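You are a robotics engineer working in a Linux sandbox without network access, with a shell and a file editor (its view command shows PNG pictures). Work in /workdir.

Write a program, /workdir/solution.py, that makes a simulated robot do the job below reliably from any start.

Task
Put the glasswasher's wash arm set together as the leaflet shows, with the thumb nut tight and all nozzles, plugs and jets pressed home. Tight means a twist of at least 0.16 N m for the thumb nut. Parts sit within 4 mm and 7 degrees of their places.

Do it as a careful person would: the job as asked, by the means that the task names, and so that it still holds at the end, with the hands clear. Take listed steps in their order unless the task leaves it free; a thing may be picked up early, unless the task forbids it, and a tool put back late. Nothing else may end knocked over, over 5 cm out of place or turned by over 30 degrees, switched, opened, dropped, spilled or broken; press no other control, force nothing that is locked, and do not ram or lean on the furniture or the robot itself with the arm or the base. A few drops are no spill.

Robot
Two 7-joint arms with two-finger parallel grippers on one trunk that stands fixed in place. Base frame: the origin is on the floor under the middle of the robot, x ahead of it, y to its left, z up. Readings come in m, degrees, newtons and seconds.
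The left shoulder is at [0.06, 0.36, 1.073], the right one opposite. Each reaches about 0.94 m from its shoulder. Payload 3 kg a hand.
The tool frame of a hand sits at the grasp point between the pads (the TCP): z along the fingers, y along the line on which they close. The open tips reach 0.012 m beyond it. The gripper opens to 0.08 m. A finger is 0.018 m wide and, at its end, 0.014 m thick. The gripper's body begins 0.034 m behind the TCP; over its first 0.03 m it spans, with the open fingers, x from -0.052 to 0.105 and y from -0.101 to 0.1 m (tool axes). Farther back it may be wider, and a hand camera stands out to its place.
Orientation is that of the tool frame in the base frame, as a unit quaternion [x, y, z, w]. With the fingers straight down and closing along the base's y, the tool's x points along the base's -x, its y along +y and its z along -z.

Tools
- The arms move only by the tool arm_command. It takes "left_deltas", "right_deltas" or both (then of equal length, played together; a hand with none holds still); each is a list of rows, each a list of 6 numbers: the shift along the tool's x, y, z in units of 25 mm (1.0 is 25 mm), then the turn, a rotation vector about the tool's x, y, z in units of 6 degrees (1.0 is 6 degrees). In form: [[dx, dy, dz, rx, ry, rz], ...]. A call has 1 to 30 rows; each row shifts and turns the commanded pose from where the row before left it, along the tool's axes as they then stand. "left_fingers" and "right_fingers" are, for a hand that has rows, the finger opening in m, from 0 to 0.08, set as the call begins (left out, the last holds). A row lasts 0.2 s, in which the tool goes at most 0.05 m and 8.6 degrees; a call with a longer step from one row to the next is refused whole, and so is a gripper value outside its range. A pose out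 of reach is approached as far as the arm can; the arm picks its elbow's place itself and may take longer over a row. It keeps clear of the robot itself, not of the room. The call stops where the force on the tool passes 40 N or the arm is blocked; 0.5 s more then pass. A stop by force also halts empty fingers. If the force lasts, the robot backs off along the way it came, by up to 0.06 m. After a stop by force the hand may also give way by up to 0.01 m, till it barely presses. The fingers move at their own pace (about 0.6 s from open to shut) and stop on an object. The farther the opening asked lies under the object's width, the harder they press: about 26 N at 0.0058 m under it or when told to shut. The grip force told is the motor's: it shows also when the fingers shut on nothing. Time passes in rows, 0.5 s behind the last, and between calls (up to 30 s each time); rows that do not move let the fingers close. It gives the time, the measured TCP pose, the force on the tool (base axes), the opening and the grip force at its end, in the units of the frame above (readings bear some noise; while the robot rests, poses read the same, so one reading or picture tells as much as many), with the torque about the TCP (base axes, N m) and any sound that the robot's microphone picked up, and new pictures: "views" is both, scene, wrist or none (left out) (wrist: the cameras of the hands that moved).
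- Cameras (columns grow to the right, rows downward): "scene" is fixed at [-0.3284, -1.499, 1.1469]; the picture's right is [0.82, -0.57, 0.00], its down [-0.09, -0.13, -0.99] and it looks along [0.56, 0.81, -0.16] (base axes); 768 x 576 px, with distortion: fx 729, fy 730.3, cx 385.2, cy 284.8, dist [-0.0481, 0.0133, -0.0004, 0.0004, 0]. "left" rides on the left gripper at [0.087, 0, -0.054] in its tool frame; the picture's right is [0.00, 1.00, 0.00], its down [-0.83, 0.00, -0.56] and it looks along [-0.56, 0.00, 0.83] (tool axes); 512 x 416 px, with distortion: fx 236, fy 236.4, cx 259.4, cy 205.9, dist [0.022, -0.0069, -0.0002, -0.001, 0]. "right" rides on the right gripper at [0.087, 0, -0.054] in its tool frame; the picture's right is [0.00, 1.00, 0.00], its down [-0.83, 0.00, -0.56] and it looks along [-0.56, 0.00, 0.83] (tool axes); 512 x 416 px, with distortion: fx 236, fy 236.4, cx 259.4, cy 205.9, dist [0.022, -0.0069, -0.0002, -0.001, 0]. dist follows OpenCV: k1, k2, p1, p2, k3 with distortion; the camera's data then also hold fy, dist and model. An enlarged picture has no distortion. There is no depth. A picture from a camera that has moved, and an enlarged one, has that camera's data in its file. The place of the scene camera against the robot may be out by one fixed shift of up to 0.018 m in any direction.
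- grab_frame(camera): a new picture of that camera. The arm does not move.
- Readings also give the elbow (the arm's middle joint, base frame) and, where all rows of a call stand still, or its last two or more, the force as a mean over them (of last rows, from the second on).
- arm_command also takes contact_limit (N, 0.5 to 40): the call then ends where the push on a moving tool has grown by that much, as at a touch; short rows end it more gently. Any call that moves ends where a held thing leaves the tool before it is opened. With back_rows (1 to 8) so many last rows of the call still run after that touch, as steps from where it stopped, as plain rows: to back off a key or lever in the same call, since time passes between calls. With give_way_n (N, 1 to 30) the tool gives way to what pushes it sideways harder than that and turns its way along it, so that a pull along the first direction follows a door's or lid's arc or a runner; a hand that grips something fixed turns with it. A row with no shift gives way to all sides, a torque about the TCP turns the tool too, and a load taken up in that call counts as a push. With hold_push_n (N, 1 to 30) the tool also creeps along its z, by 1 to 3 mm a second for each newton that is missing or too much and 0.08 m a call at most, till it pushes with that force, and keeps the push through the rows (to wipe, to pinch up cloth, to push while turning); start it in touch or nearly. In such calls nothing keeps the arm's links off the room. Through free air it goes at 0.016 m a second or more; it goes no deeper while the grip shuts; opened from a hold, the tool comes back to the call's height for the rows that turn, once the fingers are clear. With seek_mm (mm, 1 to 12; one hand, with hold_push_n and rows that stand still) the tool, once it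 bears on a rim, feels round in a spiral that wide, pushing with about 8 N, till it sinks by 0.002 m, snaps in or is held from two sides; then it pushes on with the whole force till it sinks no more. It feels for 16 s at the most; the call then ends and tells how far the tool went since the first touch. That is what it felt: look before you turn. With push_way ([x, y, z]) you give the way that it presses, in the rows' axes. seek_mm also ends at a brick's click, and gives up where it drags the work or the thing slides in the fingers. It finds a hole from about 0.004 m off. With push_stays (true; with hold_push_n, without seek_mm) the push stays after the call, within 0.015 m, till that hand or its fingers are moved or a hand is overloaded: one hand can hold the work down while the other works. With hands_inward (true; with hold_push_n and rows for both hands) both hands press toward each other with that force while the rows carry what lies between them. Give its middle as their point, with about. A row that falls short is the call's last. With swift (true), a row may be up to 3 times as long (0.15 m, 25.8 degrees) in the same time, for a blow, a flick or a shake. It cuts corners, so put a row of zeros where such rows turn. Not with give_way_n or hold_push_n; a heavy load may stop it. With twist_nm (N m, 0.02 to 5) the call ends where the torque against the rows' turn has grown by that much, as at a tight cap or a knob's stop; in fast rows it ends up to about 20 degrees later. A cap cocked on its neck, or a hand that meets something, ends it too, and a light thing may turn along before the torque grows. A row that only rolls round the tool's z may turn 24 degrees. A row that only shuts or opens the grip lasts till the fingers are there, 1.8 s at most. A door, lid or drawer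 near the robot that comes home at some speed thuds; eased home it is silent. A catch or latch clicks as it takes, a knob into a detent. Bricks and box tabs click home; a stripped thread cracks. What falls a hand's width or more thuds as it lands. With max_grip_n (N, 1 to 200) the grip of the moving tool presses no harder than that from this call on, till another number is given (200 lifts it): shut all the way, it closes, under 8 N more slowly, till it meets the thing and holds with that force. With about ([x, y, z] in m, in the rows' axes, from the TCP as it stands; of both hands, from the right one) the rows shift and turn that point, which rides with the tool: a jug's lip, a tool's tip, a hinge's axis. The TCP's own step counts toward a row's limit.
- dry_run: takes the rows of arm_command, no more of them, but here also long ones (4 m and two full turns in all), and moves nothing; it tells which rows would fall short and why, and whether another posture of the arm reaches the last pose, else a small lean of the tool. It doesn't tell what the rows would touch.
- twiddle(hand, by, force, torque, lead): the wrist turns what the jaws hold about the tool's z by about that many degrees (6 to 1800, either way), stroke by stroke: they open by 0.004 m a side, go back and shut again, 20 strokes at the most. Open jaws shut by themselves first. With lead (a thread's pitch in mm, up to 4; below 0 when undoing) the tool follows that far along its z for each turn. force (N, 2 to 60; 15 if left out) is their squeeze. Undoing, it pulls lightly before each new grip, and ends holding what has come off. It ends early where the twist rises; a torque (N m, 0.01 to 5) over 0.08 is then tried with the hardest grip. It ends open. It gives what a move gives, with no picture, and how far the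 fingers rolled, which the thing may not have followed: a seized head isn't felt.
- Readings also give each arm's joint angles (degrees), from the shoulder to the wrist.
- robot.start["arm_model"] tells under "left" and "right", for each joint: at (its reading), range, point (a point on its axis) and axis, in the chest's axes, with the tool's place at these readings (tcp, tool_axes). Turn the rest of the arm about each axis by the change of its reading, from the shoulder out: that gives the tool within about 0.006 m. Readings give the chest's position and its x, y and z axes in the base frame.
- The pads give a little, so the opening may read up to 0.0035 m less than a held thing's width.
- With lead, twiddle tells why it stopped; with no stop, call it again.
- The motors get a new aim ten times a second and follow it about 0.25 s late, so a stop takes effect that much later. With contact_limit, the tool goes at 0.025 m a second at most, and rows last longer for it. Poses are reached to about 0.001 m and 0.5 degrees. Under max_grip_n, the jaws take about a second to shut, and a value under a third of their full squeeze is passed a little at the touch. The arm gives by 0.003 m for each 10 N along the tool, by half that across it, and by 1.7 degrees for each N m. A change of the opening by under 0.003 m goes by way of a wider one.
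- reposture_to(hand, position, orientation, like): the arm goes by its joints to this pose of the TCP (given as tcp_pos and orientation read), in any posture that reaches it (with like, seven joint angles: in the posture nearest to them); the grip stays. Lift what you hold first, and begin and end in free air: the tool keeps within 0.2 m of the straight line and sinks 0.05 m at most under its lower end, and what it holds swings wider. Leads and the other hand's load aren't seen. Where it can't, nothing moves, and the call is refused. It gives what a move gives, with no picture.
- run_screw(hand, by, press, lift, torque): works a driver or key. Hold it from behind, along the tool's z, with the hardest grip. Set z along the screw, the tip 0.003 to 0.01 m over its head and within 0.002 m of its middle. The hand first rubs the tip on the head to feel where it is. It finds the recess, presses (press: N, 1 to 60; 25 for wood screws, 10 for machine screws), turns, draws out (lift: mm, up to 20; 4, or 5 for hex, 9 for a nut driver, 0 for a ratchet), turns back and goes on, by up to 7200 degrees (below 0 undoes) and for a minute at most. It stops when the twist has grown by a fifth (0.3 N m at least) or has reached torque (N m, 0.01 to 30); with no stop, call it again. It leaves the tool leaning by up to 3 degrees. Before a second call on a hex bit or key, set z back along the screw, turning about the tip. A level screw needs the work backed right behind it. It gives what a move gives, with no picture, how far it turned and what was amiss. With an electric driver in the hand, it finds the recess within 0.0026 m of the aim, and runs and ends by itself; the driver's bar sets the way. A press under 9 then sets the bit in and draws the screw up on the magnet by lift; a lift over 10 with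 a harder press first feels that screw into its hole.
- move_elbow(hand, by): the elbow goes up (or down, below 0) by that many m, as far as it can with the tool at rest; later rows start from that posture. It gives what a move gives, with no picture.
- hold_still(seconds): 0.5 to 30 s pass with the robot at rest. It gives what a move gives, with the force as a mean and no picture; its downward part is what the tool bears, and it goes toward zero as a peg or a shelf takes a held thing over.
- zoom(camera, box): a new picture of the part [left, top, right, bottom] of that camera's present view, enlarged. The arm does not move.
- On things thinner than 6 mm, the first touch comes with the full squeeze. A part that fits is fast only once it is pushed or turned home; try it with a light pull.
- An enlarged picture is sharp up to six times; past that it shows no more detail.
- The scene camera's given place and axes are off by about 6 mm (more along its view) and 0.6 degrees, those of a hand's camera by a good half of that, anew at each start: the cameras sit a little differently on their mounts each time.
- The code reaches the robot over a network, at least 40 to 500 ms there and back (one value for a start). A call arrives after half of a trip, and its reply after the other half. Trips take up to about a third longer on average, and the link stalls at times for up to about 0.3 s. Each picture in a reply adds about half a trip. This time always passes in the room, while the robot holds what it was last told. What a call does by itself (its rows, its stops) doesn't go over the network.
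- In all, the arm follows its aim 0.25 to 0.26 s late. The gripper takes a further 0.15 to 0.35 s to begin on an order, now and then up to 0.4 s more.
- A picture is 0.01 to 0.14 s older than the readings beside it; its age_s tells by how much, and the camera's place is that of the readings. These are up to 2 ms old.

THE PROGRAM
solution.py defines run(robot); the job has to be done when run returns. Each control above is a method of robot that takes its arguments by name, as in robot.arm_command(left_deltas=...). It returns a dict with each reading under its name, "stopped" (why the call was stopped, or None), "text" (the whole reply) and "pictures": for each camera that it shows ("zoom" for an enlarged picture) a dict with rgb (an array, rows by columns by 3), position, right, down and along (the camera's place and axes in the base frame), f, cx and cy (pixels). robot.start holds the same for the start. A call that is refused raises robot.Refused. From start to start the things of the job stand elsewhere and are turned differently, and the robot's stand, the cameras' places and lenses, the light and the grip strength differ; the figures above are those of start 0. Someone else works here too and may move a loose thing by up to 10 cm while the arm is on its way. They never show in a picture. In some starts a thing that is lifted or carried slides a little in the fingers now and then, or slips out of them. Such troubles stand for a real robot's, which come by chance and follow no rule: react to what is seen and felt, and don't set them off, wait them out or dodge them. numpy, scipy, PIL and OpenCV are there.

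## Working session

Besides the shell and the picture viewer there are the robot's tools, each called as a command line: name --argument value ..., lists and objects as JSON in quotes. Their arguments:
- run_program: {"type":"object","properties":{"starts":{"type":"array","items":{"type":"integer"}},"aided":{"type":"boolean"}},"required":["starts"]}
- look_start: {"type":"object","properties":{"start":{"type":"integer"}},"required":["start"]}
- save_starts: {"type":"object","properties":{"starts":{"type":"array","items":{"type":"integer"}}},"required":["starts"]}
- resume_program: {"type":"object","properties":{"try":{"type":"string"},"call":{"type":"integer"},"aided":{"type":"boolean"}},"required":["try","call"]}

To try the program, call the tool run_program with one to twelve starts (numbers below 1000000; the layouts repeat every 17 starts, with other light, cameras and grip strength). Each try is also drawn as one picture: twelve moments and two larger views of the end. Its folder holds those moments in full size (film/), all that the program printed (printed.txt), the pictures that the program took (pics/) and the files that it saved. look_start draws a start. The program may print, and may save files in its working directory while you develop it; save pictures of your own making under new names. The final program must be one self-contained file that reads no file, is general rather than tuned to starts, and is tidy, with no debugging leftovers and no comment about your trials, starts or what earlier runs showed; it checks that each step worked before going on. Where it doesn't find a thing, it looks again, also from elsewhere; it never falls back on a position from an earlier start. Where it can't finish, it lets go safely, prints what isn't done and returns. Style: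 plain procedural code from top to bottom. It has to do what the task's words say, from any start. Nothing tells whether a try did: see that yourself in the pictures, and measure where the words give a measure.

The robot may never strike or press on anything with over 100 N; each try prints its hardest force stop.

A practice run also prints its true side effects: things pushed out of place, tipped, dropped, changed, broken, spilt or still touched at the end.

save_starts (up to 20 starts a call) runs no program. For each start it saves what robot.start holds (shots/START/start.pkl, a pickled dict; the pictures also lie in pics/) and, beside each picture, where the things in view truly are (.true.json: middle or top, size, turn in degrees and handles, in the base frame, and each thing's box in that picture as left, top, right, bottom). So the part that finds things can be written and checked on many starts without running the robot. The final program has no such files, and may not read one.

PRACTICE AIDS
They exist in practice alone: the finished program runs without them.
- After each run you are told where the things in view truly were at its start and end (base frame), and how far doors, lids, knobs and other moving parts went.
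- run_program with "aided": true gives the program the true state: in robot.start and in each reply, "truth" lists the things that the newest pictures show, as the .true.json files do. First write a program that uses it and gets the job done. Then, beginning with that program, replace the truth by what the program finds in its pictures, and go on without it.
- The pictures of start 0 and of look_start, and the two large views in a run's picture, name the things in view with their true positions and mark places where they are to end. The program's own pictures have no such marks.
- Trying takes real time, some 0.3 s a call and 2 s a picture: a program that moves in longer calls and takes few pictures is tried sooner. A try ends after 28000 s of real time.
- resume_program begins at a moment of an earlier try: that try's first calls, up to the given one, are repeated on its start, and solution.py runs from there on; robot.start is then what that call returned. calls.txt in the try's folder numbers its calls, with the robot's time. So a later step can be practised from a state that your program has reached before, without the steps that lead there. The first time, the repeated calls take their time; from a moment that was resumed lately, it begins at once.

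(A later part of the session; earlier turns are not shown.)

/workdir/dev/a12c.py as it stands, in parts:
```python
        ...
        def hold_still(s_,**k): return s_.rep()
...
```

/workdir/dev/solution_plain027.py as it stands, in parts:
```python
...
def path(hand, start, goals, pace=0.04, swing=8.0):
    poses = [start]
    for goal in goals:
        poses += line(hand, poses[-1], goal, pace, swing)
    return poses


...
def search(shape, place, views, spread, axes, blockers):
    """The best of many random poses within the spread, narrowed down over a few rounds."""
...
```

```bash
cd /workdir; cat dev/devlog.py; ls dev; grep -n "def measure_hub" -A45 src/65_survey.py
```

```text
# ---- dev logging
import pickle as _pk, time as _tm, sys as _sy, traceback as _tb
_LOG=open('log.txt','w'); _REC=open('rec.pkl','wb'); _N=[0]; _V=[0]; _DEPTH=[0]; _TRUTH=[None]
def _fmt(x):
    if isinstance(x,dict) and 'kind' in x: return f"<{x['kind']} {np.round(x['place'][:3,3]*1000,1).tolist()}>"
    if isinstance(x,np.ndarray) and x.shape==(4,4): return f"P{np.round(x[:3,3]*1000,1).tolist()}z{np.round(x[:3,2],3).tolist()}y{bearing(x[:3,0]):.1f}"
    if isinstance(x,np.ndarray): return str(np.round(x,4).tolist()) if x.size<10 else f'arr{x.shape}'
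    if isinstance(x,(float,np.floating)): return str(round(float(x),4))
    if isinstance(x,dict): return f"v{x.get('id','?')}"
    if isinstance(x,(list,tuple)): return '('+', '.join(map(_fmt,x[:6]))+')'
    return str(x)
def dbg(*a): print(' '*_DEPTH[0]+' '.join(map(_fmt,a)),file=_LOG,flush=True)
def _rec(**k): _pk.dump(dict(k,n=_N[0]),_REC); _REC.flush()
_call=call; _CAP=1400; _OVER=[]; _WALL={}; _T0=_tm.time()
class _Stop(Exception): pass
def call(control,**a):
    if _N[0]>_CAP and not _OVER: _OVER.append(1); raise _Stop()
    w0=_tm.time()
    try: r=_call(control,**a)
    except Exception as e:
        dbg('REFUSED',control,e); raise
    _N[0]+=1; _WALL[control]=_WALL.get(control,np.zeros(2))+[1,_tm.time()-w0]
    if r.get('truth'): _TRUTH[0]=r['truth']
    if control in('zoom','grab_frame'): return r
    extra=[l for l in r['text'].split('\n') if not l.startswith(('left_','right_','chest','time_s','left joints','right joints'))]
    hs=[h for h in HANDS if h+'_deltas' in a or a.get('hand')==h] or HANDS
    o=' '.join(f"{k.replace('left_','').replace('right_','').replace('deltas','n')}={len(v) if k.endswith('deltas') else _fmt(v)}" for k,v in a.items())
    s=f"#{_N[0]} t={r.get('time_s')} {control.replace('arm_command','')} {o} "
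    if control!='dry_run':
      for h in hs: s+=f"| {h[0]} p{np.round(np.array(r[h+'_tcp_pos'])*1000,1).tolist()} F{r[h+'_ft_force']} T{r[h+'_torque']} w{r[h+'_grip_width']*1000:.1f} g{r[h+'_finger_force']} q{[round(x) for x in r[h+'_joint angles']]}"
    dbg(s, r.get('stopped') or '', *extra)
    return r
def _keep_view(v):
    if 'id' not in v:
        _V[0]+=1; v['id']=_V[0]
        meta={k:x for k,x in v.items() if k not in('rgb','smooth','edges','hsv','in front')}
        meta['opening']=opening(v['hand']); meta['load']=[(next(k for k in SHAPES if SHAPES[k] is b),q) for b,q in v['in front'][1:]]
        _rec(what='view',view=meta,truth=_TRUTH[0],jpg=cv2.imencode('.jpg',np.clip(v['rgb'],0,255).astype('u1'),[1,96,cv2.IMWRITE_JPEG_SAMPLING_FACTOR,cv2.IMWRITE_JPEG_SAMPLING_FACTOR_444])[1])
    return v
def _wrap_view(f):
    def g(*a,**k): return _keep_view(f(*a,**k))
    return g
look=_wrap_view(look); look_over=_wrap_view(look_over); look_wide=_wrap_view(look_wide)
_fit=fit
def fit(shape,place,views,shift,tilt,axes=np.eye(3),blockers=()):
    p,s=_fit(shape,place,views,shift,tilt,axes,blockers)
    kind=next((k for k in SHAPES if SHAPES[k] is shape),'other'); who=_sy._getframe(1).f_code.co_name
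    if who.startswith('<'): who=_sy._getframe(2).f_code.co_name
    ids=[v.get('id') for v in views]
    _rec(what='fit',kind=kind,who=who,start=place,place=p,support=s,ids=ids,shift=shift,tilt=tilt,axes=axes,blockers=[(next((k for k in SHAPES if SHAPES[k] is b),None),q) for b,q in blockers])
    if not _QUIET[0]:
        t=''
        if _TRUTH[0] and kind!='other':
            m=middle_of(dict(kind=kind,place=p)); c=[x for x in _TRUTH[0] if _NAMES.get(x['name'])==kind and 'centre' in x]
            if c:
                e=min((m-x['centre'] for x in c),key=np.linalg.norm)*1000
                t=f"err{np.round(e,1).tolist()}" if np.linalg.norm(e)<30 else 'err?'
        dbg(f"fit {who} {kind} v{ids} s={s:.2f} d{np.round((p-place)[:3,3]*1000,1).tolist()} r{np.round(rotation_vector(p[:3,:3]@place[:3,:3].T),1).tolist()} {t}")
    return p,s
_NAMES={'spindle hub':'hub','intake strainer':'strainer','bearing ring':'ring','wash arm':'wash arm','rinse arm':'rinse arm','thumb nut':'nut','wash nozzle':'nozzle','flushing plug':'plug','rinse jet':'jet'}
_QUIET=[0]; _TR=[]; _SAME=4
def _state(tag): _rec(what='state',tag=tag,bench={k:v for k,v in bench.items() if k not in('fixed','leaflet')},rig={k:v for k,v in rig.items() if k not in('robot','reading','lens')},reading={k:v for k,v in rig['reading'].items() if k!='pictures'})
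def _trace(name,quiet=False,state=False):
    f=globals()[name]
    def g(*a,**k):
        if state: _state(name)
        if not quiet: dbg('>',name,*a)
        _DEPTH[0]+=1; _QUIET[0]+=quiet; t=_tm.process_time()
        try: r=f(*a,**k)
        except Trouble as e:
            if not hasattr(e,'seen'):
                e.seen=1; dbg('!! TROUBLE',name,e); _TR.append((str(e),sum(bool(t.get('home')) for t in bench['things'])))
                if _SAME and _TR.count(_TR[-1])>=_SAME and not _OVER: _OVER.append(1); raise _Stop()
            raise
        finally: _DEPTH[0]-=1; _QUIET[0]-=quiet
        if r is not None or quiet: dbg('<',name,r if name not in('views_from_above',) else '',f'{_tm.process_time()-t:.1f}s')
        if name=='recognise':
            for th in bench['things']: dbg('  ',th,th['place'][:3,2],'on' if th.get('on') else '')
        return r
    globals()[name]=g
for _n in 'calibrate survey feel_table feel_height measure_hub examine inspect_side take put_down withdraw spin_arms slide_on start_nut tighten_nut insert press_home peg_over_hole press_in examine_peg take_back check_set let_go follow_tray height_over_seat add_part ease_over work_past unwind drag dip_in went_in stand_on_nut make_room'.split():
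    if _n in globals(): _trace(_n,state=_n in('put_down','insert','take','press_home','examine','slide_on','height_over_seat','examine_peg','check_set','drag','measure_hub','start_nut','topple','spin_arms'))
for _n in 'recognise best_spin best_resting_place'.split(): _trace(_n,quiet=True,state=True)
_run=run
def run(robot):
    try: _run(robot)
    except _Stop: print('dev cap reached')
    except BaseException:
        dbg(_tb.format_exc()); raise
    finally:
        _state('end'); dbg('calls',_N[0],'views',_V[0],'cpu',_tm.process_time(),'wall',_tm.time()-_T0,'rss',__import__('resource').getrusage(0).ru_maxrss//1000,str({k:np.round(v).tolist() for k,v in _WALL.items()}))
a.py
a12.py
a12b.py
a12c.py
b.py
b2.py
b3.py
bench0.pkl
bench1.pkl
bench13.pkl
bench2.pkl
bench3.pkl
bench4.pkl
bench5.pkl
bench7.pkl
bench8.pkl
c.py
c1.py
cal.py
cal1.py
cal2.py
cal3.py
design.py
devlog.py
dips.py
e1.py
e11.py
e12.py
e13.py
e2.py
e3.py
e4.py
e5.py
e6.py
e7.py
ed.py
ex.py
ex2.py
exv.py
f1.py
f2.py
fin.py
fing.py
finp.py
flip.py
ins.py
kin.py
kv.py
lf.sh
lg.sh
lv.sh
m1.py
m2.py
m3.py
m4.py
mapv.py
mk.sh
mkex.py
mock.py
multi.py
mv.py
nosnap.py
off.py
p1.py
p2.py
pegs.py
pegs2.py
pegs3.py
perch.py
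pinch.py
prs.py
psim.py
psim2.py
r1.py
r2.py
r3.py
rec.py
room.py
s13.py
seg.pkl
sheet.py
side.py
side2.py
side3.py
slides.py
solution_plain021.py
solution_plain027.py
src_run010
src_run011
src_run016
src_run017
src_run018
src_run019
src_run020
src_run021
src_run024
src_run025
src_run027
t.py
t1.py
t2.py
tr.py
trials.py
und.py
xlib.py
202:def measure_hub():
203-    """Finds the hub's axis closely, from two opposite sides, so that the camera's errors cancel."""
204-    hand, outlooks = outlooks_on_hub()
205-    hub, views = things_of("hub")[0], []
206-    for outlook in outlooks:
207-        travel(hand, outlook)
208-        views.append(look(hand, apply(hub["place"], [*circle(0.075, 0.012), SPINDLE_TOP * UP]), 6 * MM))
209-    start = pose([*hub["place"][:2, 3], bench["table"]])
210-    place, support = fit(SHAPES["hub"], start, views, (6, 6, 0), 0, blockers=others_near(hub))
211-    if support < 0.38:
212-        raise Trouble("the hub is not where it was")
213-    put_at(hub, place)
214-    hub["measured"] = True
215-
216-
217-def get_ready():
218-    """Calibrates the hand cameras and finds the two trays."""
219-    trays = {}
220-    for hand in HANDS:
221-        for ahead, across in ((0.36, 0.27), (0.42, 0.36), (0.3, 0.2)):
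222-            outlook = pose([ahead, across * SIDE[hand], shoulder(hand)[2] + 0.09], hand_rotation())
223-            move(hand, shifted(tcp(hand), max(outlook[2, 3] - tcp(hand)[2, 3], 0) * UP), outlook, rest=2, fingers=0.08)
224-            trays[hand] = tray_in(look_wide(hand)) if calibrate(hand) else None
225-            if trays[hand] is not None:
226-                break
227-        else:
228-            raise Trouble(f"the {hand} camera does not see its fingers and its tray")
229-    furnish(trays)
```

```bash
cd /workdir; cat > solution.py <<'E'
def show(tag, r):
    print(tag, r.get("time_s"), r.get("right_tcp_pos"), r.get("right_orientation"), r.get("right_ft_force"), r.get("right_torque"), r.get("right_grip_width"), r.get("right_finger_force"))
    for t in r.get("truth") or []:
        if t["name"] in ("spindle hub", "rinse arm", "wash arm"):
            print("   ", {k: v for k, v in t.items() if k != "box"})


def run(robot):
    show("start", robot.start)
    show("scene", robot.zoom(camera="scene", box=[200, 200, 560, 470]))
    show("right", robot.grab_frame(camera="right"))
    show("still", robot.hold_still(seconds=3))
    show("scene", robot.zoom(camera="scene", box=[200, 200, 560, 470]))
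    show("right", robot.grab_frame(camera="right"))
E
cat dev/slides.py | head -30; ls runs | tail -40 | tr '\n' ' '
```

```text
from rec import *
import re
for d in sorted(glob.glob('/workdir/runs/0*_start*')):
    run,st=re.findall(r'(\d+)_start(\d+)',d)[0]
    if int(run)<12 or not os.path.exists(d+'/log.txt'): continue
    L=open(d+'/log.txt').read().split('\n'); ctx=''; z=''
    for a,b in zip(L,L[1:]):
        m=re.search(r'> take \w+ .*z\[(.*?)\]',a)
        if m: z=round(float(np.degrees(np.arccos(-float(m[1].split(',')[2])))))
        if re.match(r' *#',a): ctx='push' if 'hold_push' in a else 'move'
        A,B=(re.search(r'fit look_with_load (.*) v\[(\d+)\] s=([\d.]+) d(\[.*?\]) r(\[.*?\]) ?(.*)',x) for x in (a,b))
        if A and B and A[2]==B[2] and float(B[3])>max(float(A[3])+.095,.45) and A[1] in PEGS:
            print(run,st,A[1],'v'+A[2],'pitch',z,ctx,A[3],B[3],B[4].replace(' ',''),B[5].replace(' ',''),A[6].replace(' ',''),B[6].replace(' ',''))
022_start105 022_start108 022_start114 022_start120 022_start124 022_start127 023_start114 023_start122 023_start127 023_start132 024_start13 024_start132 024_start47 024_start64 024_start81 024_start98 025_start13 025_start132 025_start30 025_start64 025_start81 025_start98 026_start115 026_start13 026_start132 026_start30 026_start47 026_start64 026_start98 027_start137 027_start139 027_start140 027_start141 027_start142 027_start144 027_start147 027_start148 027_start149 027_start150 027_start152 
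```

resume_program --try "027_start148" --call 124 --aided true

```text
start 148: the program ran to its end; ended at 184 s after 5 calls; force stops 0; side effects: arms rinse is still touched; picture: runs/028_start148/film.png
truly, at the start (base frame, m): spindle hub middle [0.499, -0.065, 0.787], turned -91.0 degrees; intake strainer middle [0.622, 0.22, 0.754], turned -104.0 degrees; bearing ring middle [0.352, -0.077, 0.744], turned -179.0 degrees; bearing ring middle [0.309, 0.147, 0.744], turned -79.0 degrees; wash arm middle [0.38, 0.285, 0.764], turned -71.0 degrees; rinse arm middle [0.469, 0.164, 0.759], turned 91.0 degrees; thumb nut middle [0.36, 0.053, 0.754], turned -109.0 degrees; wash nozzle middle [0.427, -0.399, 0.756], turned 100.0 degrees; wash nozzle middle [0.475, -0.394, 0.756], turned 136.0 degrees; wash nozzle middle [0.575, -0.205, 0.752], turned -152.0 degrees; wash nozzle middle [0.573, -0.317, 0.756], turned 96.0 degrees; wash nozzle middle [0.659, -0.467, 0.756], turned -70.0 degrees; wash nozzle middle [0.466, -0.548, 0.752], turned 162.0 degrees; flushing plug middle [0.376, -0.17, 0.751], turned 25.0 degrees; flushing plug middle [0.624, -0.153, 0.751], turned 92.0 degrees; rinse jet middle [0.458, -0.244, 0.755], turned -48.0 degrees
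truly, at the end (base frame, m): spindle hub middle [0.499, -0.065, 0.787], turned -91.0 degrees; intake strainer middle [0.499, -0.065, 0.762], turned -73.0 degrees; bearing ring middle [0.499, -0.065, 0.778], turned -163.0 degrees; bearing ring middle [0.309, 0.147, 0.744], turned -79.0 degrees; wash arm middle [0.499, -0.065, 0.796], turned -76.0 degrees; rinse arm middle [0.47, 0.164, 0.788], turned 91.0 degrees; thumb nut middle [0.36, 0.053, 0.754], turned -109.0 degrees; wash nozzle middle [0.427, -0.399, 0.756], turned 100.0 degrees; wash nozzle middle [0.475, -0.394, 0.756], turned 136.0 degrees; wash nozzle middle [0.575, -0.205, 0.752], turned -152.0 degrees; wash nozzle middle [0.573, -0.317, 0.756], turned 96.0 degrees; wash nozzle middle [0.659, -0.467, 0.756], turned -70.0 degrees; wash nozzle middle [0.466, -0.548, 0.752], turned 162.0 degrees; flushing plug middle [0.376, -0.17, 0.751], turned 25.0 degrees; flushing plug middle [0.624, -0.153, 0.751], turned 92.0 degrees; rinse jet middle [0.458, -0.244, 0.755], turned -48.0 degrees
1.0, 'tilt': 7, 'foot_top_z': [0.773, 0.802]}
scene None None None None None None None
    {'name': 'spindle hub', 'centre': [0.499, -0.065, 0.787], 'size': [0.156, 0.156, 0.094], 'yaw': -91.0, 'tilt': 0, 'foot_top_z': [0.74, 0.834]}
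    {'name': 'wash arm', 'centre': [0.499, -0.065, 0.796], 'size': [0.292, 0.032, 0.027], 'yaw': -76.0, 'tilt': 4, 'foot_top_z': [0.774, 0.819]}
    {'name': 'rinse arm', 'centre': [0.47, 0.164, 0.788], 'size': [0.244, 0.022, 0.014], 'yaw': 91.0, 'tilt': 7, 'foot_top_z': [0.773, 0.802]}
right None None None None None None None
    {'name': 'spindle hub', 'centre': [0.499, -0.065, 0.787], 'size': [0.156, 0.156, 0.094], 'yaw': -91.0, 'tilt': 0, 'foot_top_z': [0.74, 0.834]}
    {'name': 'wash arm', 'centre': [0.499, -0.065, 0.796], 'size': [0.292, 0.032, 0.027], 'yaw': -76.0, 'tilt': 4, 'foot_top_z': [0.774, 0.819]}
    {'name': 'rinse arm', 'centre': [0.47, 0.164, 0.788], 'size': [0.244, 0.022, 0.014], 'yaw': 91.0, 'tilt': 7, 'foot_top_z': [0.773, 0.802]}
still 184.2 [0.468, 0.1933, 0.7999] [0.71, -0.701, 0.057, -0.025] [-0.7, 0.5, -3.3] [0.33, 0.03, 0.02] 0.0216 43.3
    {'name': 'spindle hub', 'centre': [0.499, -0.065, 0.787], 'size': [0.156, 0.156, 0.094], 'yaw': -91.0, 'tilt': 0, 'foot_top_z': [0.74, 0.834]}
    {'name': 'wash arm', 'centre': [0.499, -0.065, 0.796], 'size': [0.292, 0.032, 0.027], 'yaw': -76.0, 'tilt': 4, 'foot_top_z': [0.774, 0.819]}
    {'name': 'rinse arm', 'centre': [0.47, 0.164, 0.788], 'size': [0.244, 0.022, 0.014], 'yaw': 91.0, 'tilt': 7, 'foot_top_z': [0.773, 0.802]}
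scene None None None None None None None
    {'name': 'spindle hub', 'centre': [0.499, -0.065, 0.787], 'size': [0.156, 0.156, 0.094], 'yaw': -91.0, 'tilt': 0, 'foot_top_z': [0.74, 0.834]}
    {'name': 'wash arm', 'centre': [0.499, -0.065, 0.796], 'size': [0.292, 0.032, 0.027], 'yaw': -76.0, 'tilt': 4, 'foot_top_z': [0.774, 0.819]}
    {'name': 'rinse arm', 'centre': [0.47, 0.164, 0.788], 'size': [0.244, 0.022, 0.014], 'yaw': 91.0, 'tilt': 7, 'foot_top_z': [0.773, 0.802]}
right None None None None None None None
    {'name': 'spindle hub', 'centre': [0.499, -0.065, 0.787], 'size': [0.156, 0.156, 0.094], 'yaw': -91.0, 'tilt': 0, 'foot_top_z': [0.74, 0.834]}
    {'name': 'wash arm', 'centre': [0.499, -0.065, 0.796], 'size': [0.292, 0.032, 0.027], 'yaw': -76.0, 'tilt': 4, 'foot_top_z': [0.774, 0.819]}
    {'name': 'rinse arm', 'centre': [0.47, 0.164, 0.788], 'size': [0.244, 0.022, 0.014], 'yaw': 91.0, 'tilt': 7, 'foot_top_z': [0.773, 0.802]}
```

```bash
cd /workdir; cp solution.py dev/diag148.py; cp dev/solution_plain027.py solution.py; ls runs/028_start148/pics; head -3 runs/028_start148/printed.txt; python3 - <<'E'
import cv2,glob,numpy as np
fs=sorted(glob.glob('/workdir/runs/028_start148/pics/*.png'))
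ims=[cv2.resize(cv2.imread(f),(640,500)) for f in fs[-2:]]
cv2.imwrite('/workdir/pics/s.png',np.hstack(ims))
E
cat > dev/armslide.py <<'E'
import glob,re,os
for d in sorted(glob.glob('/workdir/runs/0*_start*')):
    run,st=re.findall(r'(\d+)_start(\d+)',d)[0]
    if not os.path.exists(d+'/log.txt'): continue
    L=open(d+'/log.txt').read().split('\n')
    out=[]
    for a in L:
        A=re.search(r'fit look_with_load (.* arm) v\[(\d+)\] s=([\d.]+) d(\[.*?\]) r(\[.*?\]) ?(.*)',a)
        if A:
            r=eval(A[5]); dd=eval(A[4]); out.append(f"{A[1][0]}{A[2]}:{A[3]}/{sum(x*x for x in r)**.5:.0f}")
    print(run,st,' '.join(out))
E
python3 dev/armslide.py | tail -75
```

```text
148_zoom.json
148_zoom.png
149_right.json
149_right.png
152_zoom.json
152_zoom.png
153_right.json
153_right.png
start 180.4 [0.4681, 0.1931, 0.7997] [0.71, -0.701, 0.057, -0.025] [0.2, -1.1, -4.0] [0.35, 0.03, 0.0] 0.0216 42.8
    {'name': 'spindle hub', 'centre': [0.499, -0.065, 0.787], 'size': [0.156, 0.156, 0.094], 'yaw': -91.0, 'tilt': 0, 'foot_top_z': [0.74, 0.834]}
    {'name': 'wash arm', 'centre': [0.499, -0.065, 0.796], 'size': [0.292, 0.032, 0.027], 'yaw': -76.0, 'tilt': 4, 'foot_top_z': [0.774, 0.819]}
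016 25 
016 28 w40:0.87/0 w41:0.87/0 r47:0.97/0 r48:0.97/0
016 30 w29:0.40/1 w29:0.90/5 w30:0.85/0 r64:0.72/0 r65:0.70/0 r76:0.97/0 r77:0.95/0
016 31 w29:0.90/0 w30:0.92/0 r36:0.93/0 r37:0.89/0
016 33 w29:0.87/0 w30:0.84/0 w30:0.84/0 r36:0.95/0 r37:0.93/0
017 35 w29:0.88/0 w30:0.90/0 r36:0.94/0 r37:0.90/0
017 37 w29:0.93/0 w30:0.92/0
017 38 w29:0.86/0 w30:0.88/0 r39:0.93/0 r40:0.90/0
017 39 w40:0.44/0 w40:0.89/3 w41:0.95/0 r47:0.62/0 r47:0.95/2 r48:0.92/0
017 41 w29:0.87/0 w30:0.88/0 r36:0.95/0 r37:0.91/0
017 42 w47:0.88/0 w48:0.86/0 w59:0.91/0 w60:0.89/0 r66:0.21/0 r66:0.86/14 r67:0.81/0
017 43 w29:0.91/0 w30:0.92/0 r36:0.80/1 r36:0.95/2 r37:0.60/0 r37:0.95/3
017 47 w29:0.38/0 w29:0.90/4 w30:0.86/0 r41:0.57/0 r41:0.93/4 r42:0.72/0 r42:0.97/2
017 50 w29:0.83/0 w30:0.87/0 r36:0.95/0 r37:0.94/0
018 52 w29:0.44/1 w29:0.88/4 w30:0.87/0 r36:0.93/0 r37:0.94/0
018 53 w29:0.92/0 w30:0.91/0 r36:0.97/0 r37:0.94/0
018 54 w29:0.92/0 w30:0.92/0 r41:0.94/0 r42:0.93/0
018 55 w29:0.94/0 w30:0.92/0 r39:0.92/0 r40:0.88/0
018 56 w29:0.90/0 w30:0.83/0 r36:0.95/0 r37:0.93/0
018 59 w29:0.92/0 w30:0.86/0 r39:0.95/0 r40:0.94/0
018 62 w29:0.90/0 w30:0.91/0 r36:0.94/0 r37:0.94/0
018 64 w29:0.92/0 w30:0.92/0 r80:0.90/0 r81:0.89/0
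018 65 w29:0.90/0 w30:0.88/0 r36:0.95/0 r37:0.89/0
018 67 w29:0.87/0 w30:0.89/0 w41:0.90/0 w42:0.87/0 r48:0.91/0 r49:0.90/0
019 68 w29:0.86/0 w30:0.86/0 r36:0.95/0 r37:0.96/0
019 71 w29:0.89/0 w30:0.89/0 r41:0.90/0 r42:0.92/0
019 72 w29:0.84/0 w30:0.85/0 r45:0.85/0 r46:0.88/0
019 74 w29:0.86/0 w30:0.87/0 r36:0.92/0 r37:0.88/0
019 75 w29:0.43/0 w29:0.90/6 w30:0.89/0 r36:0.68/0 r36:0.93/3 r37:0.94/0
019 77 w29:0.89/0 w30:0.92/0 r36:0.94/0 r37:0.93/0
019 78 w29:0.42/0 w29:0.96/7 w30:0.91/0 r36:0.97/0 r37:0.97/0
019 79 w29:0.87/0 w30:0.88/0 r36:0.95/0 r37:0.96/0
019 80 w39:0.87/0 w40:0.88/0 r59:0.21/0 r59:0.31/19 r70:0.96/0 r71:0.95/0
019 81 w29:0.88/0 w30:0.89/0 r56:0.95/0 r57:0.92/0
019 83 w29:0.91/0 w30:0.92/0 r36:0.91/0 r37:0.92/0
020 101 w35:0.90/0 w36:0.91/0 r42:0.57/0 r42:0.95/4 r43:0.97/0
020 86 w29:0.92/0 w30:0.92/0 r36:0.68/0 r36:0.94/2 r37:0.92/0
020 87 w29:0.94/0 w30:0.40/0 w30:0.94/3 r36:0.98/0 r37:0.97/0 r48:0.96/0 r49:0.94/0
020 88 w29:0.92/0 w30:0.91/0 r41:0.92/0 r42:0.90/0 r42:0.93/0
020 89 w35:0.92/0 w36:0.89/0 r45:0.93/0 r46:0.95/0
020 90 w29:0.90/0 w30:0.88/0 r36:0.93/0 r37:0.92/0
020 92 w29:0.46/0 w29:0.92/2 w30:0.90/0 r36:0.95/0 r37:0.92/0
020 93 w29:0.89/0 w30:0.83/0 r36:0.25/0 r36:0.93/15 r37:0.93/0
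020 94 w37:0.88/0 w38:0.90/0 r44:0.98/0 r45:0.99/0
020 98 w29:0.88/0 w30:0.89/0 r55:0.93/0 r56:0.89/0
020 99 w29:0.92/0 w30:0.91/0 r36:0.94/0 r37:0.88/0
022 105 w29:0.88/0 w30:0.92/0 r41:0.90/0 r42:0.93/0
022 108 w29:0.87/0 w30:0.89/0 r36:0.93/0 r37:0.93/0
022 114 w29:0.89/0 w30:0.87/0 r48:0.93/0 r49:0.92/0
022 120 w29:0.88/0 w30:0.88/0 r36:0.93/0 r37:0.92/0
022 124 w29:0.88/0 w30:0.90/0 r36:0.93/0 r37:0.90/0
022 127 w29:0.87/0 w30:0.93/0 r36:0.23/0 r36:0.88/18 r37:0.92/0
023 114 w36:0.89/0 w37:0.90/0 r55:0.94/0 r56:0.92/0
023 122 w29:0.91/0 w30:0.92/0 r41:0.92/0 r42:0.92/0
023 127 w29:0.91/0 w30:0.89/0 r36:0.22/0 r36:0.90/14 r37:0.93/0
023 132 w29:0.93/0 w30:0.91/0
024 13 
024 132 
024 47 
024 64 
024 81 
024 98 
025 13 
025 132 
025 30 
025 64 
025 81 
025 98 
026 115 
026 13 
026 132 
026 30 
026 47 
026 64 
026 98 
```

View /workdir/pics/s.png

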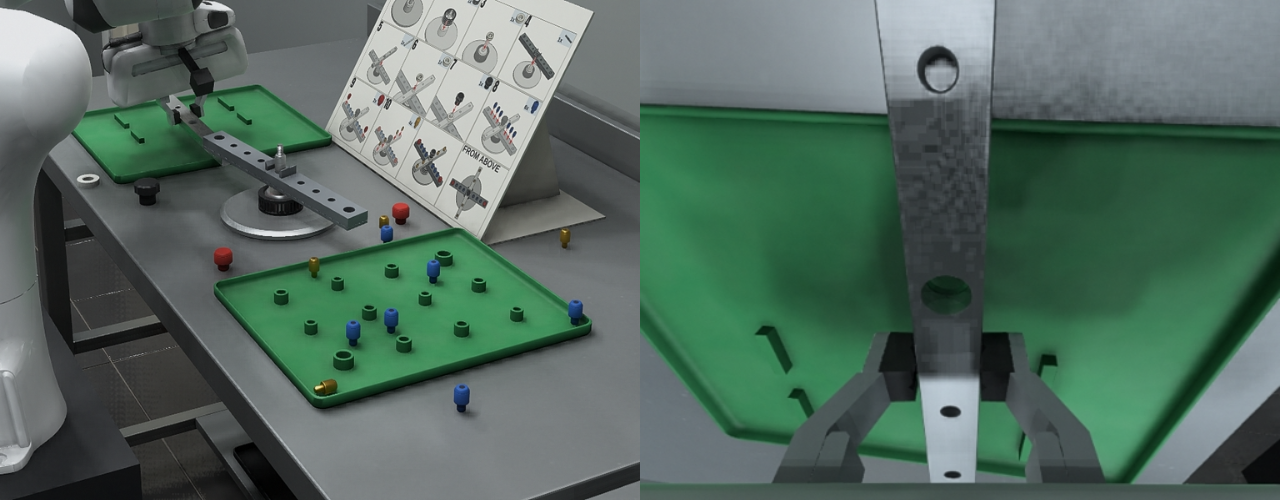

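```bash
cd /workdir; cat > dev/armlift.py <<'E'
import glob,re,os,numpy as np
for d in sorted(glob.glob('/workdir/runs/0*_start*')):
    run,st=re.findall(r'(\d+)_start(\d+)',d)[0]
    if int(run)<16 or not os.path.exists(d+'/log.txt'): continue
    L=open(d+'/log.txt').read().split('\n')
    out=[]
    for i,a in enumerate(L):
        A=re.search(r'fit close_on (.* arm) ',a)
        if A:
            m=re.search(r'F(\[.*?\]) T(\[.*?\])',L[i+1])
            if m:
                F,T=eval(m[1]),eval(m[2]); out.append(f"{A[1][0]} {F[2]:.1f}/{np.linalg.norm(T):.2f}")
    print(run,st,int(st)%17,' | '.join(out))
E
python3 dev/armlift.py; cat dev/rec.py | head -60; cat dev/ed.py
```

```text
016 18 1 
016 20 3 
016 21 4 
016 22 5 
016 25 8 
016 28 11 
016 30 13 
016 31 14 
016 33 16 
017 35 1 
017 37 3 
017 38 4 
017 39 5 
017 41 7 
017 42 8 
017 43 9 
017 47 13 
017 50 16 
018 52 1 
018 53 2 
018 54 3 
018 55 4 
018 56 5 
018 59 8 
018 62 11 
018 64 13 
018 65 14 
018 67 16 
019 68 0 w -1.9/0.07 | r -1.8/0.06
019 71 3 w -0.8/0.06 | r -1.6/0.06 | r -1.6/0.04
019 72 4 w -2.2/0.07 | r -2.1/0.03 | r -2.8/0.05
019 74 6 w -1.5/0.06 | r -1.0/0.04
019 75 7 w -1.7/0.05 | r -1.3/0.05
019 77 9 w -1.0/0.07 | r -1.5/0.04
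019 78 10 w -1.0/0.07 | r -2.0/0.08
019 79 11 w -1.4/0.07 | r -2.4/0.11
019 80 12 w -2.3/0.04 | r -2.4/0.20 | r -3.5/0.15 | r -2.2/0.06
019 81 13 w -2.0/0.03 | r -1.5/0.12 | r -2.3/0.06 | r -1.9/0.08
019 83 15 w -1.4/0.08 | r -1.3/0.06
020 101 16 w -1.9/0.03 | r -1.8/0.04
020 86 1 w -0.9/0.06 | r -2.6/0.11
020 87 2 w -2.2/0.06 | r -1.6/0.05 | r -1.3/0.07
020 88 3 w -2.1/0.06 | r -3.1/0.02 | r -2.5/0.04
020 89 4 w -0.9/0.07 | r -2.3/0.02 | r -2.0/0.04
020 90 5 w -1.2/0.10 | r -2.1/0.08
020 92 7 w -0.5/0.07 | r -1.4/0.06
020 93 8 w -1.7/0.07 | r -7.5/0.30
020 94 9 w -2.2/0.07 | r -1.8/0.07
020 98 13 w -2.2/0.07 | r -1.6/0.12 | r -2.4/0.03 | r -2.5/0.09
020 99 14 w -1.4/0.03 | r -1.7/0.04
022 105 3 w -1.1/0.04 | r -1.4/0.01 | r -2.0/0.07
022 108 6 w -1.3/0.05 | r -2.2/0.04
022 114 12 w -1.8/0.08 | r -3.7/0.34 | r -2.2/0.07
022 120 1 w -1.7/0.07 | r -0.7/0.07
022 124 5 w -1.9/0.09 | r -1.8/0.05
022 127 8 w -1.7/0.10 | r -7.1/0.33
023 114 12 w -1.6/0.01 | r -3.8/0.31 | r -3.0/0.06
023 122 3 w -1.5/0.06 | r -2.2/0.03 | r -2.1/0.06
023 127 8 w -1.2/0.07 | r -7.3/0.42
023 132 13 w -1.6/0.10 | r -1.9/0.14
024 13 13 r -1.9/0.11 | r -2.2/0.04 | r -1.0/0.13 | r -2.4/0.09 | r -1.1/0.06
024 132 13 r -1.0/0.10 | r -2.2/0.04 | r -1.1/0.10 | r -1.6/0.06
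024 47 13 r -1.1/0.04 | r -1.5/0.07 | r -2.5/0.06
024 64 13 r -2.4/0.15 | r -1.5/0.03 | r -2.1/0.04
024 81 13 r -1.2/0.13 | r -2.4/0.06 | r 0.0/0.04 | r -2.6/0.05 | r -2.8/0.05 | r -1.4/0.04
024 98 13 r -2.6/0.13 | r -2.1/0.05 | r -1.1/0.12 | r -3.2/0.09
025 13 13 r -1.5/0.12 | r -2.1/0.02
025 132 13 r -2.2/0.14 | r -2.8/0.02
025 30 13 r -2.0/0.10 | r -1.5/0.02
025 64 13 r -1.8/0.01 | r -2.0/0.04 | r -1.7/0.05
025 81 13 r -1.6/0.12 | r -1.5/0.05
025 98 13 r -1.8/0.12 | r -2.8/0.03
026 115 13 r -2.1/0.02 | r -2.0/0.07
026 13 13 r -1.5/0.05
026 132 13 r -2.4/0.12 | r -1.7/0.04
026 30 13 r -2.0/0.13
026 47 13 r -2.4/0.02 | r -1.6/0.05
026 64 13 r -2.6/0.04
026 98 13 r -2.4/0.10 | r -2.1/0.06
from off import *
class Rec:
    def __init__(s,run,start):
        s.views={}; s.fits=[]; s.states=[]; s.truth={}
        with open(f'/workdir/runs/{run}_start{start}/rec.pkl','rb') as f:
            while True:
                try: r=pickle.load(f)
                except Exception: break
                if r['what']=='view': s.views[r['view']['id']]=r
                elif r['what']=='fit': s.fits.append(r)
                else: s.states.append(r)
    def view(s,i):
        r=s.views[i]; v=dict(r['view'],rgb=cv2.imdecode(r['jpg'],1))
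        v['in front']=[(fingers_shape(v['opening']),v['tool'])]+[(SHAPES[k],p) for k,p in v.get('load',[])]; return v
    def state(s,n,tag=None):
        st=[x for x in s.states if x['n']<=n and tag in(None,x['tag'])][-1]
        st=pickle.loads(pickle.dumps(st)); bench.clear(); bench.update(st['bench']); rig.update(st['rig']); rig['reading']=st['reading']; rig.setdefault('failed',{h:[] for h in HANDS}); furnish(bench['trays']); return st
    def fits_of(s,i): return [f for f in s.fits if f['ids'] and f['ids'][-1]==i or (len(f['ids'])>1 and i in f['ids'])]
    def pic(s,i,scale=1,last=True,plain=False):
        v=s.view(i); F=[f for f in s.fits_of(i) if f['kind']!='other']
        if last: F=list({f['kind']:f for f in F}.values())
        return draw(v,[] if plain else [(SHAPES[f['kind']],f['place']) for f in F],scale=scale*512/v['rgb'].shape[1],text=f"v{i} #{s.views[i]['n']} "+' '.join(f"{f['kind']} {f['support']:.2f}" for f in F))
if __name__=='__main__':
    # rec.py RUN START ids cols scale [plain]
    R=Rec(sys.argv[1],sys.argv[2]); ids=[]
    for p in sys.argv[3].split(','):
        a,*b=map(int,p.split('-')); ids+=range(a,(b or [a])[0]+1)
    show([R.pic(i,float(sys.argv[5]) if len(sys.argv)>5 else 1,plain=len(sys.argv)>6) for i in ids],int(sys.argv[4]) if len(sys.argv)>4 else 3)
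def sub(f,a,b,n=1):
    p='/workdir/src/'+f+'.py' if '/' not in f else f
    import glob
    if '/' not in f: p=glob.glob('/workdir/src/'+f+'*.py')[0]
    s=open(p).read(); assert s.count(a)==n,(f,s.count(a),a); open(p,'w').write(s.replace(a,b))
def fun(f,name,new):
    import glob,re
    p=glob.glob('/workdir/src/'+f+'*.py')[0]; s=open(p).read()
    m=re.search(r'^def '+name+r'\(.*?(?=^\S|\Z)',s,re.S|re.M); assert m,name
    old=m.group(0); tail=old[len(old.rstrip('\n')):]
    open(p,'w').write(s[:m.start()]+(new.strip('\n')+tail if new.strip() else '')+s[m.end():])
```

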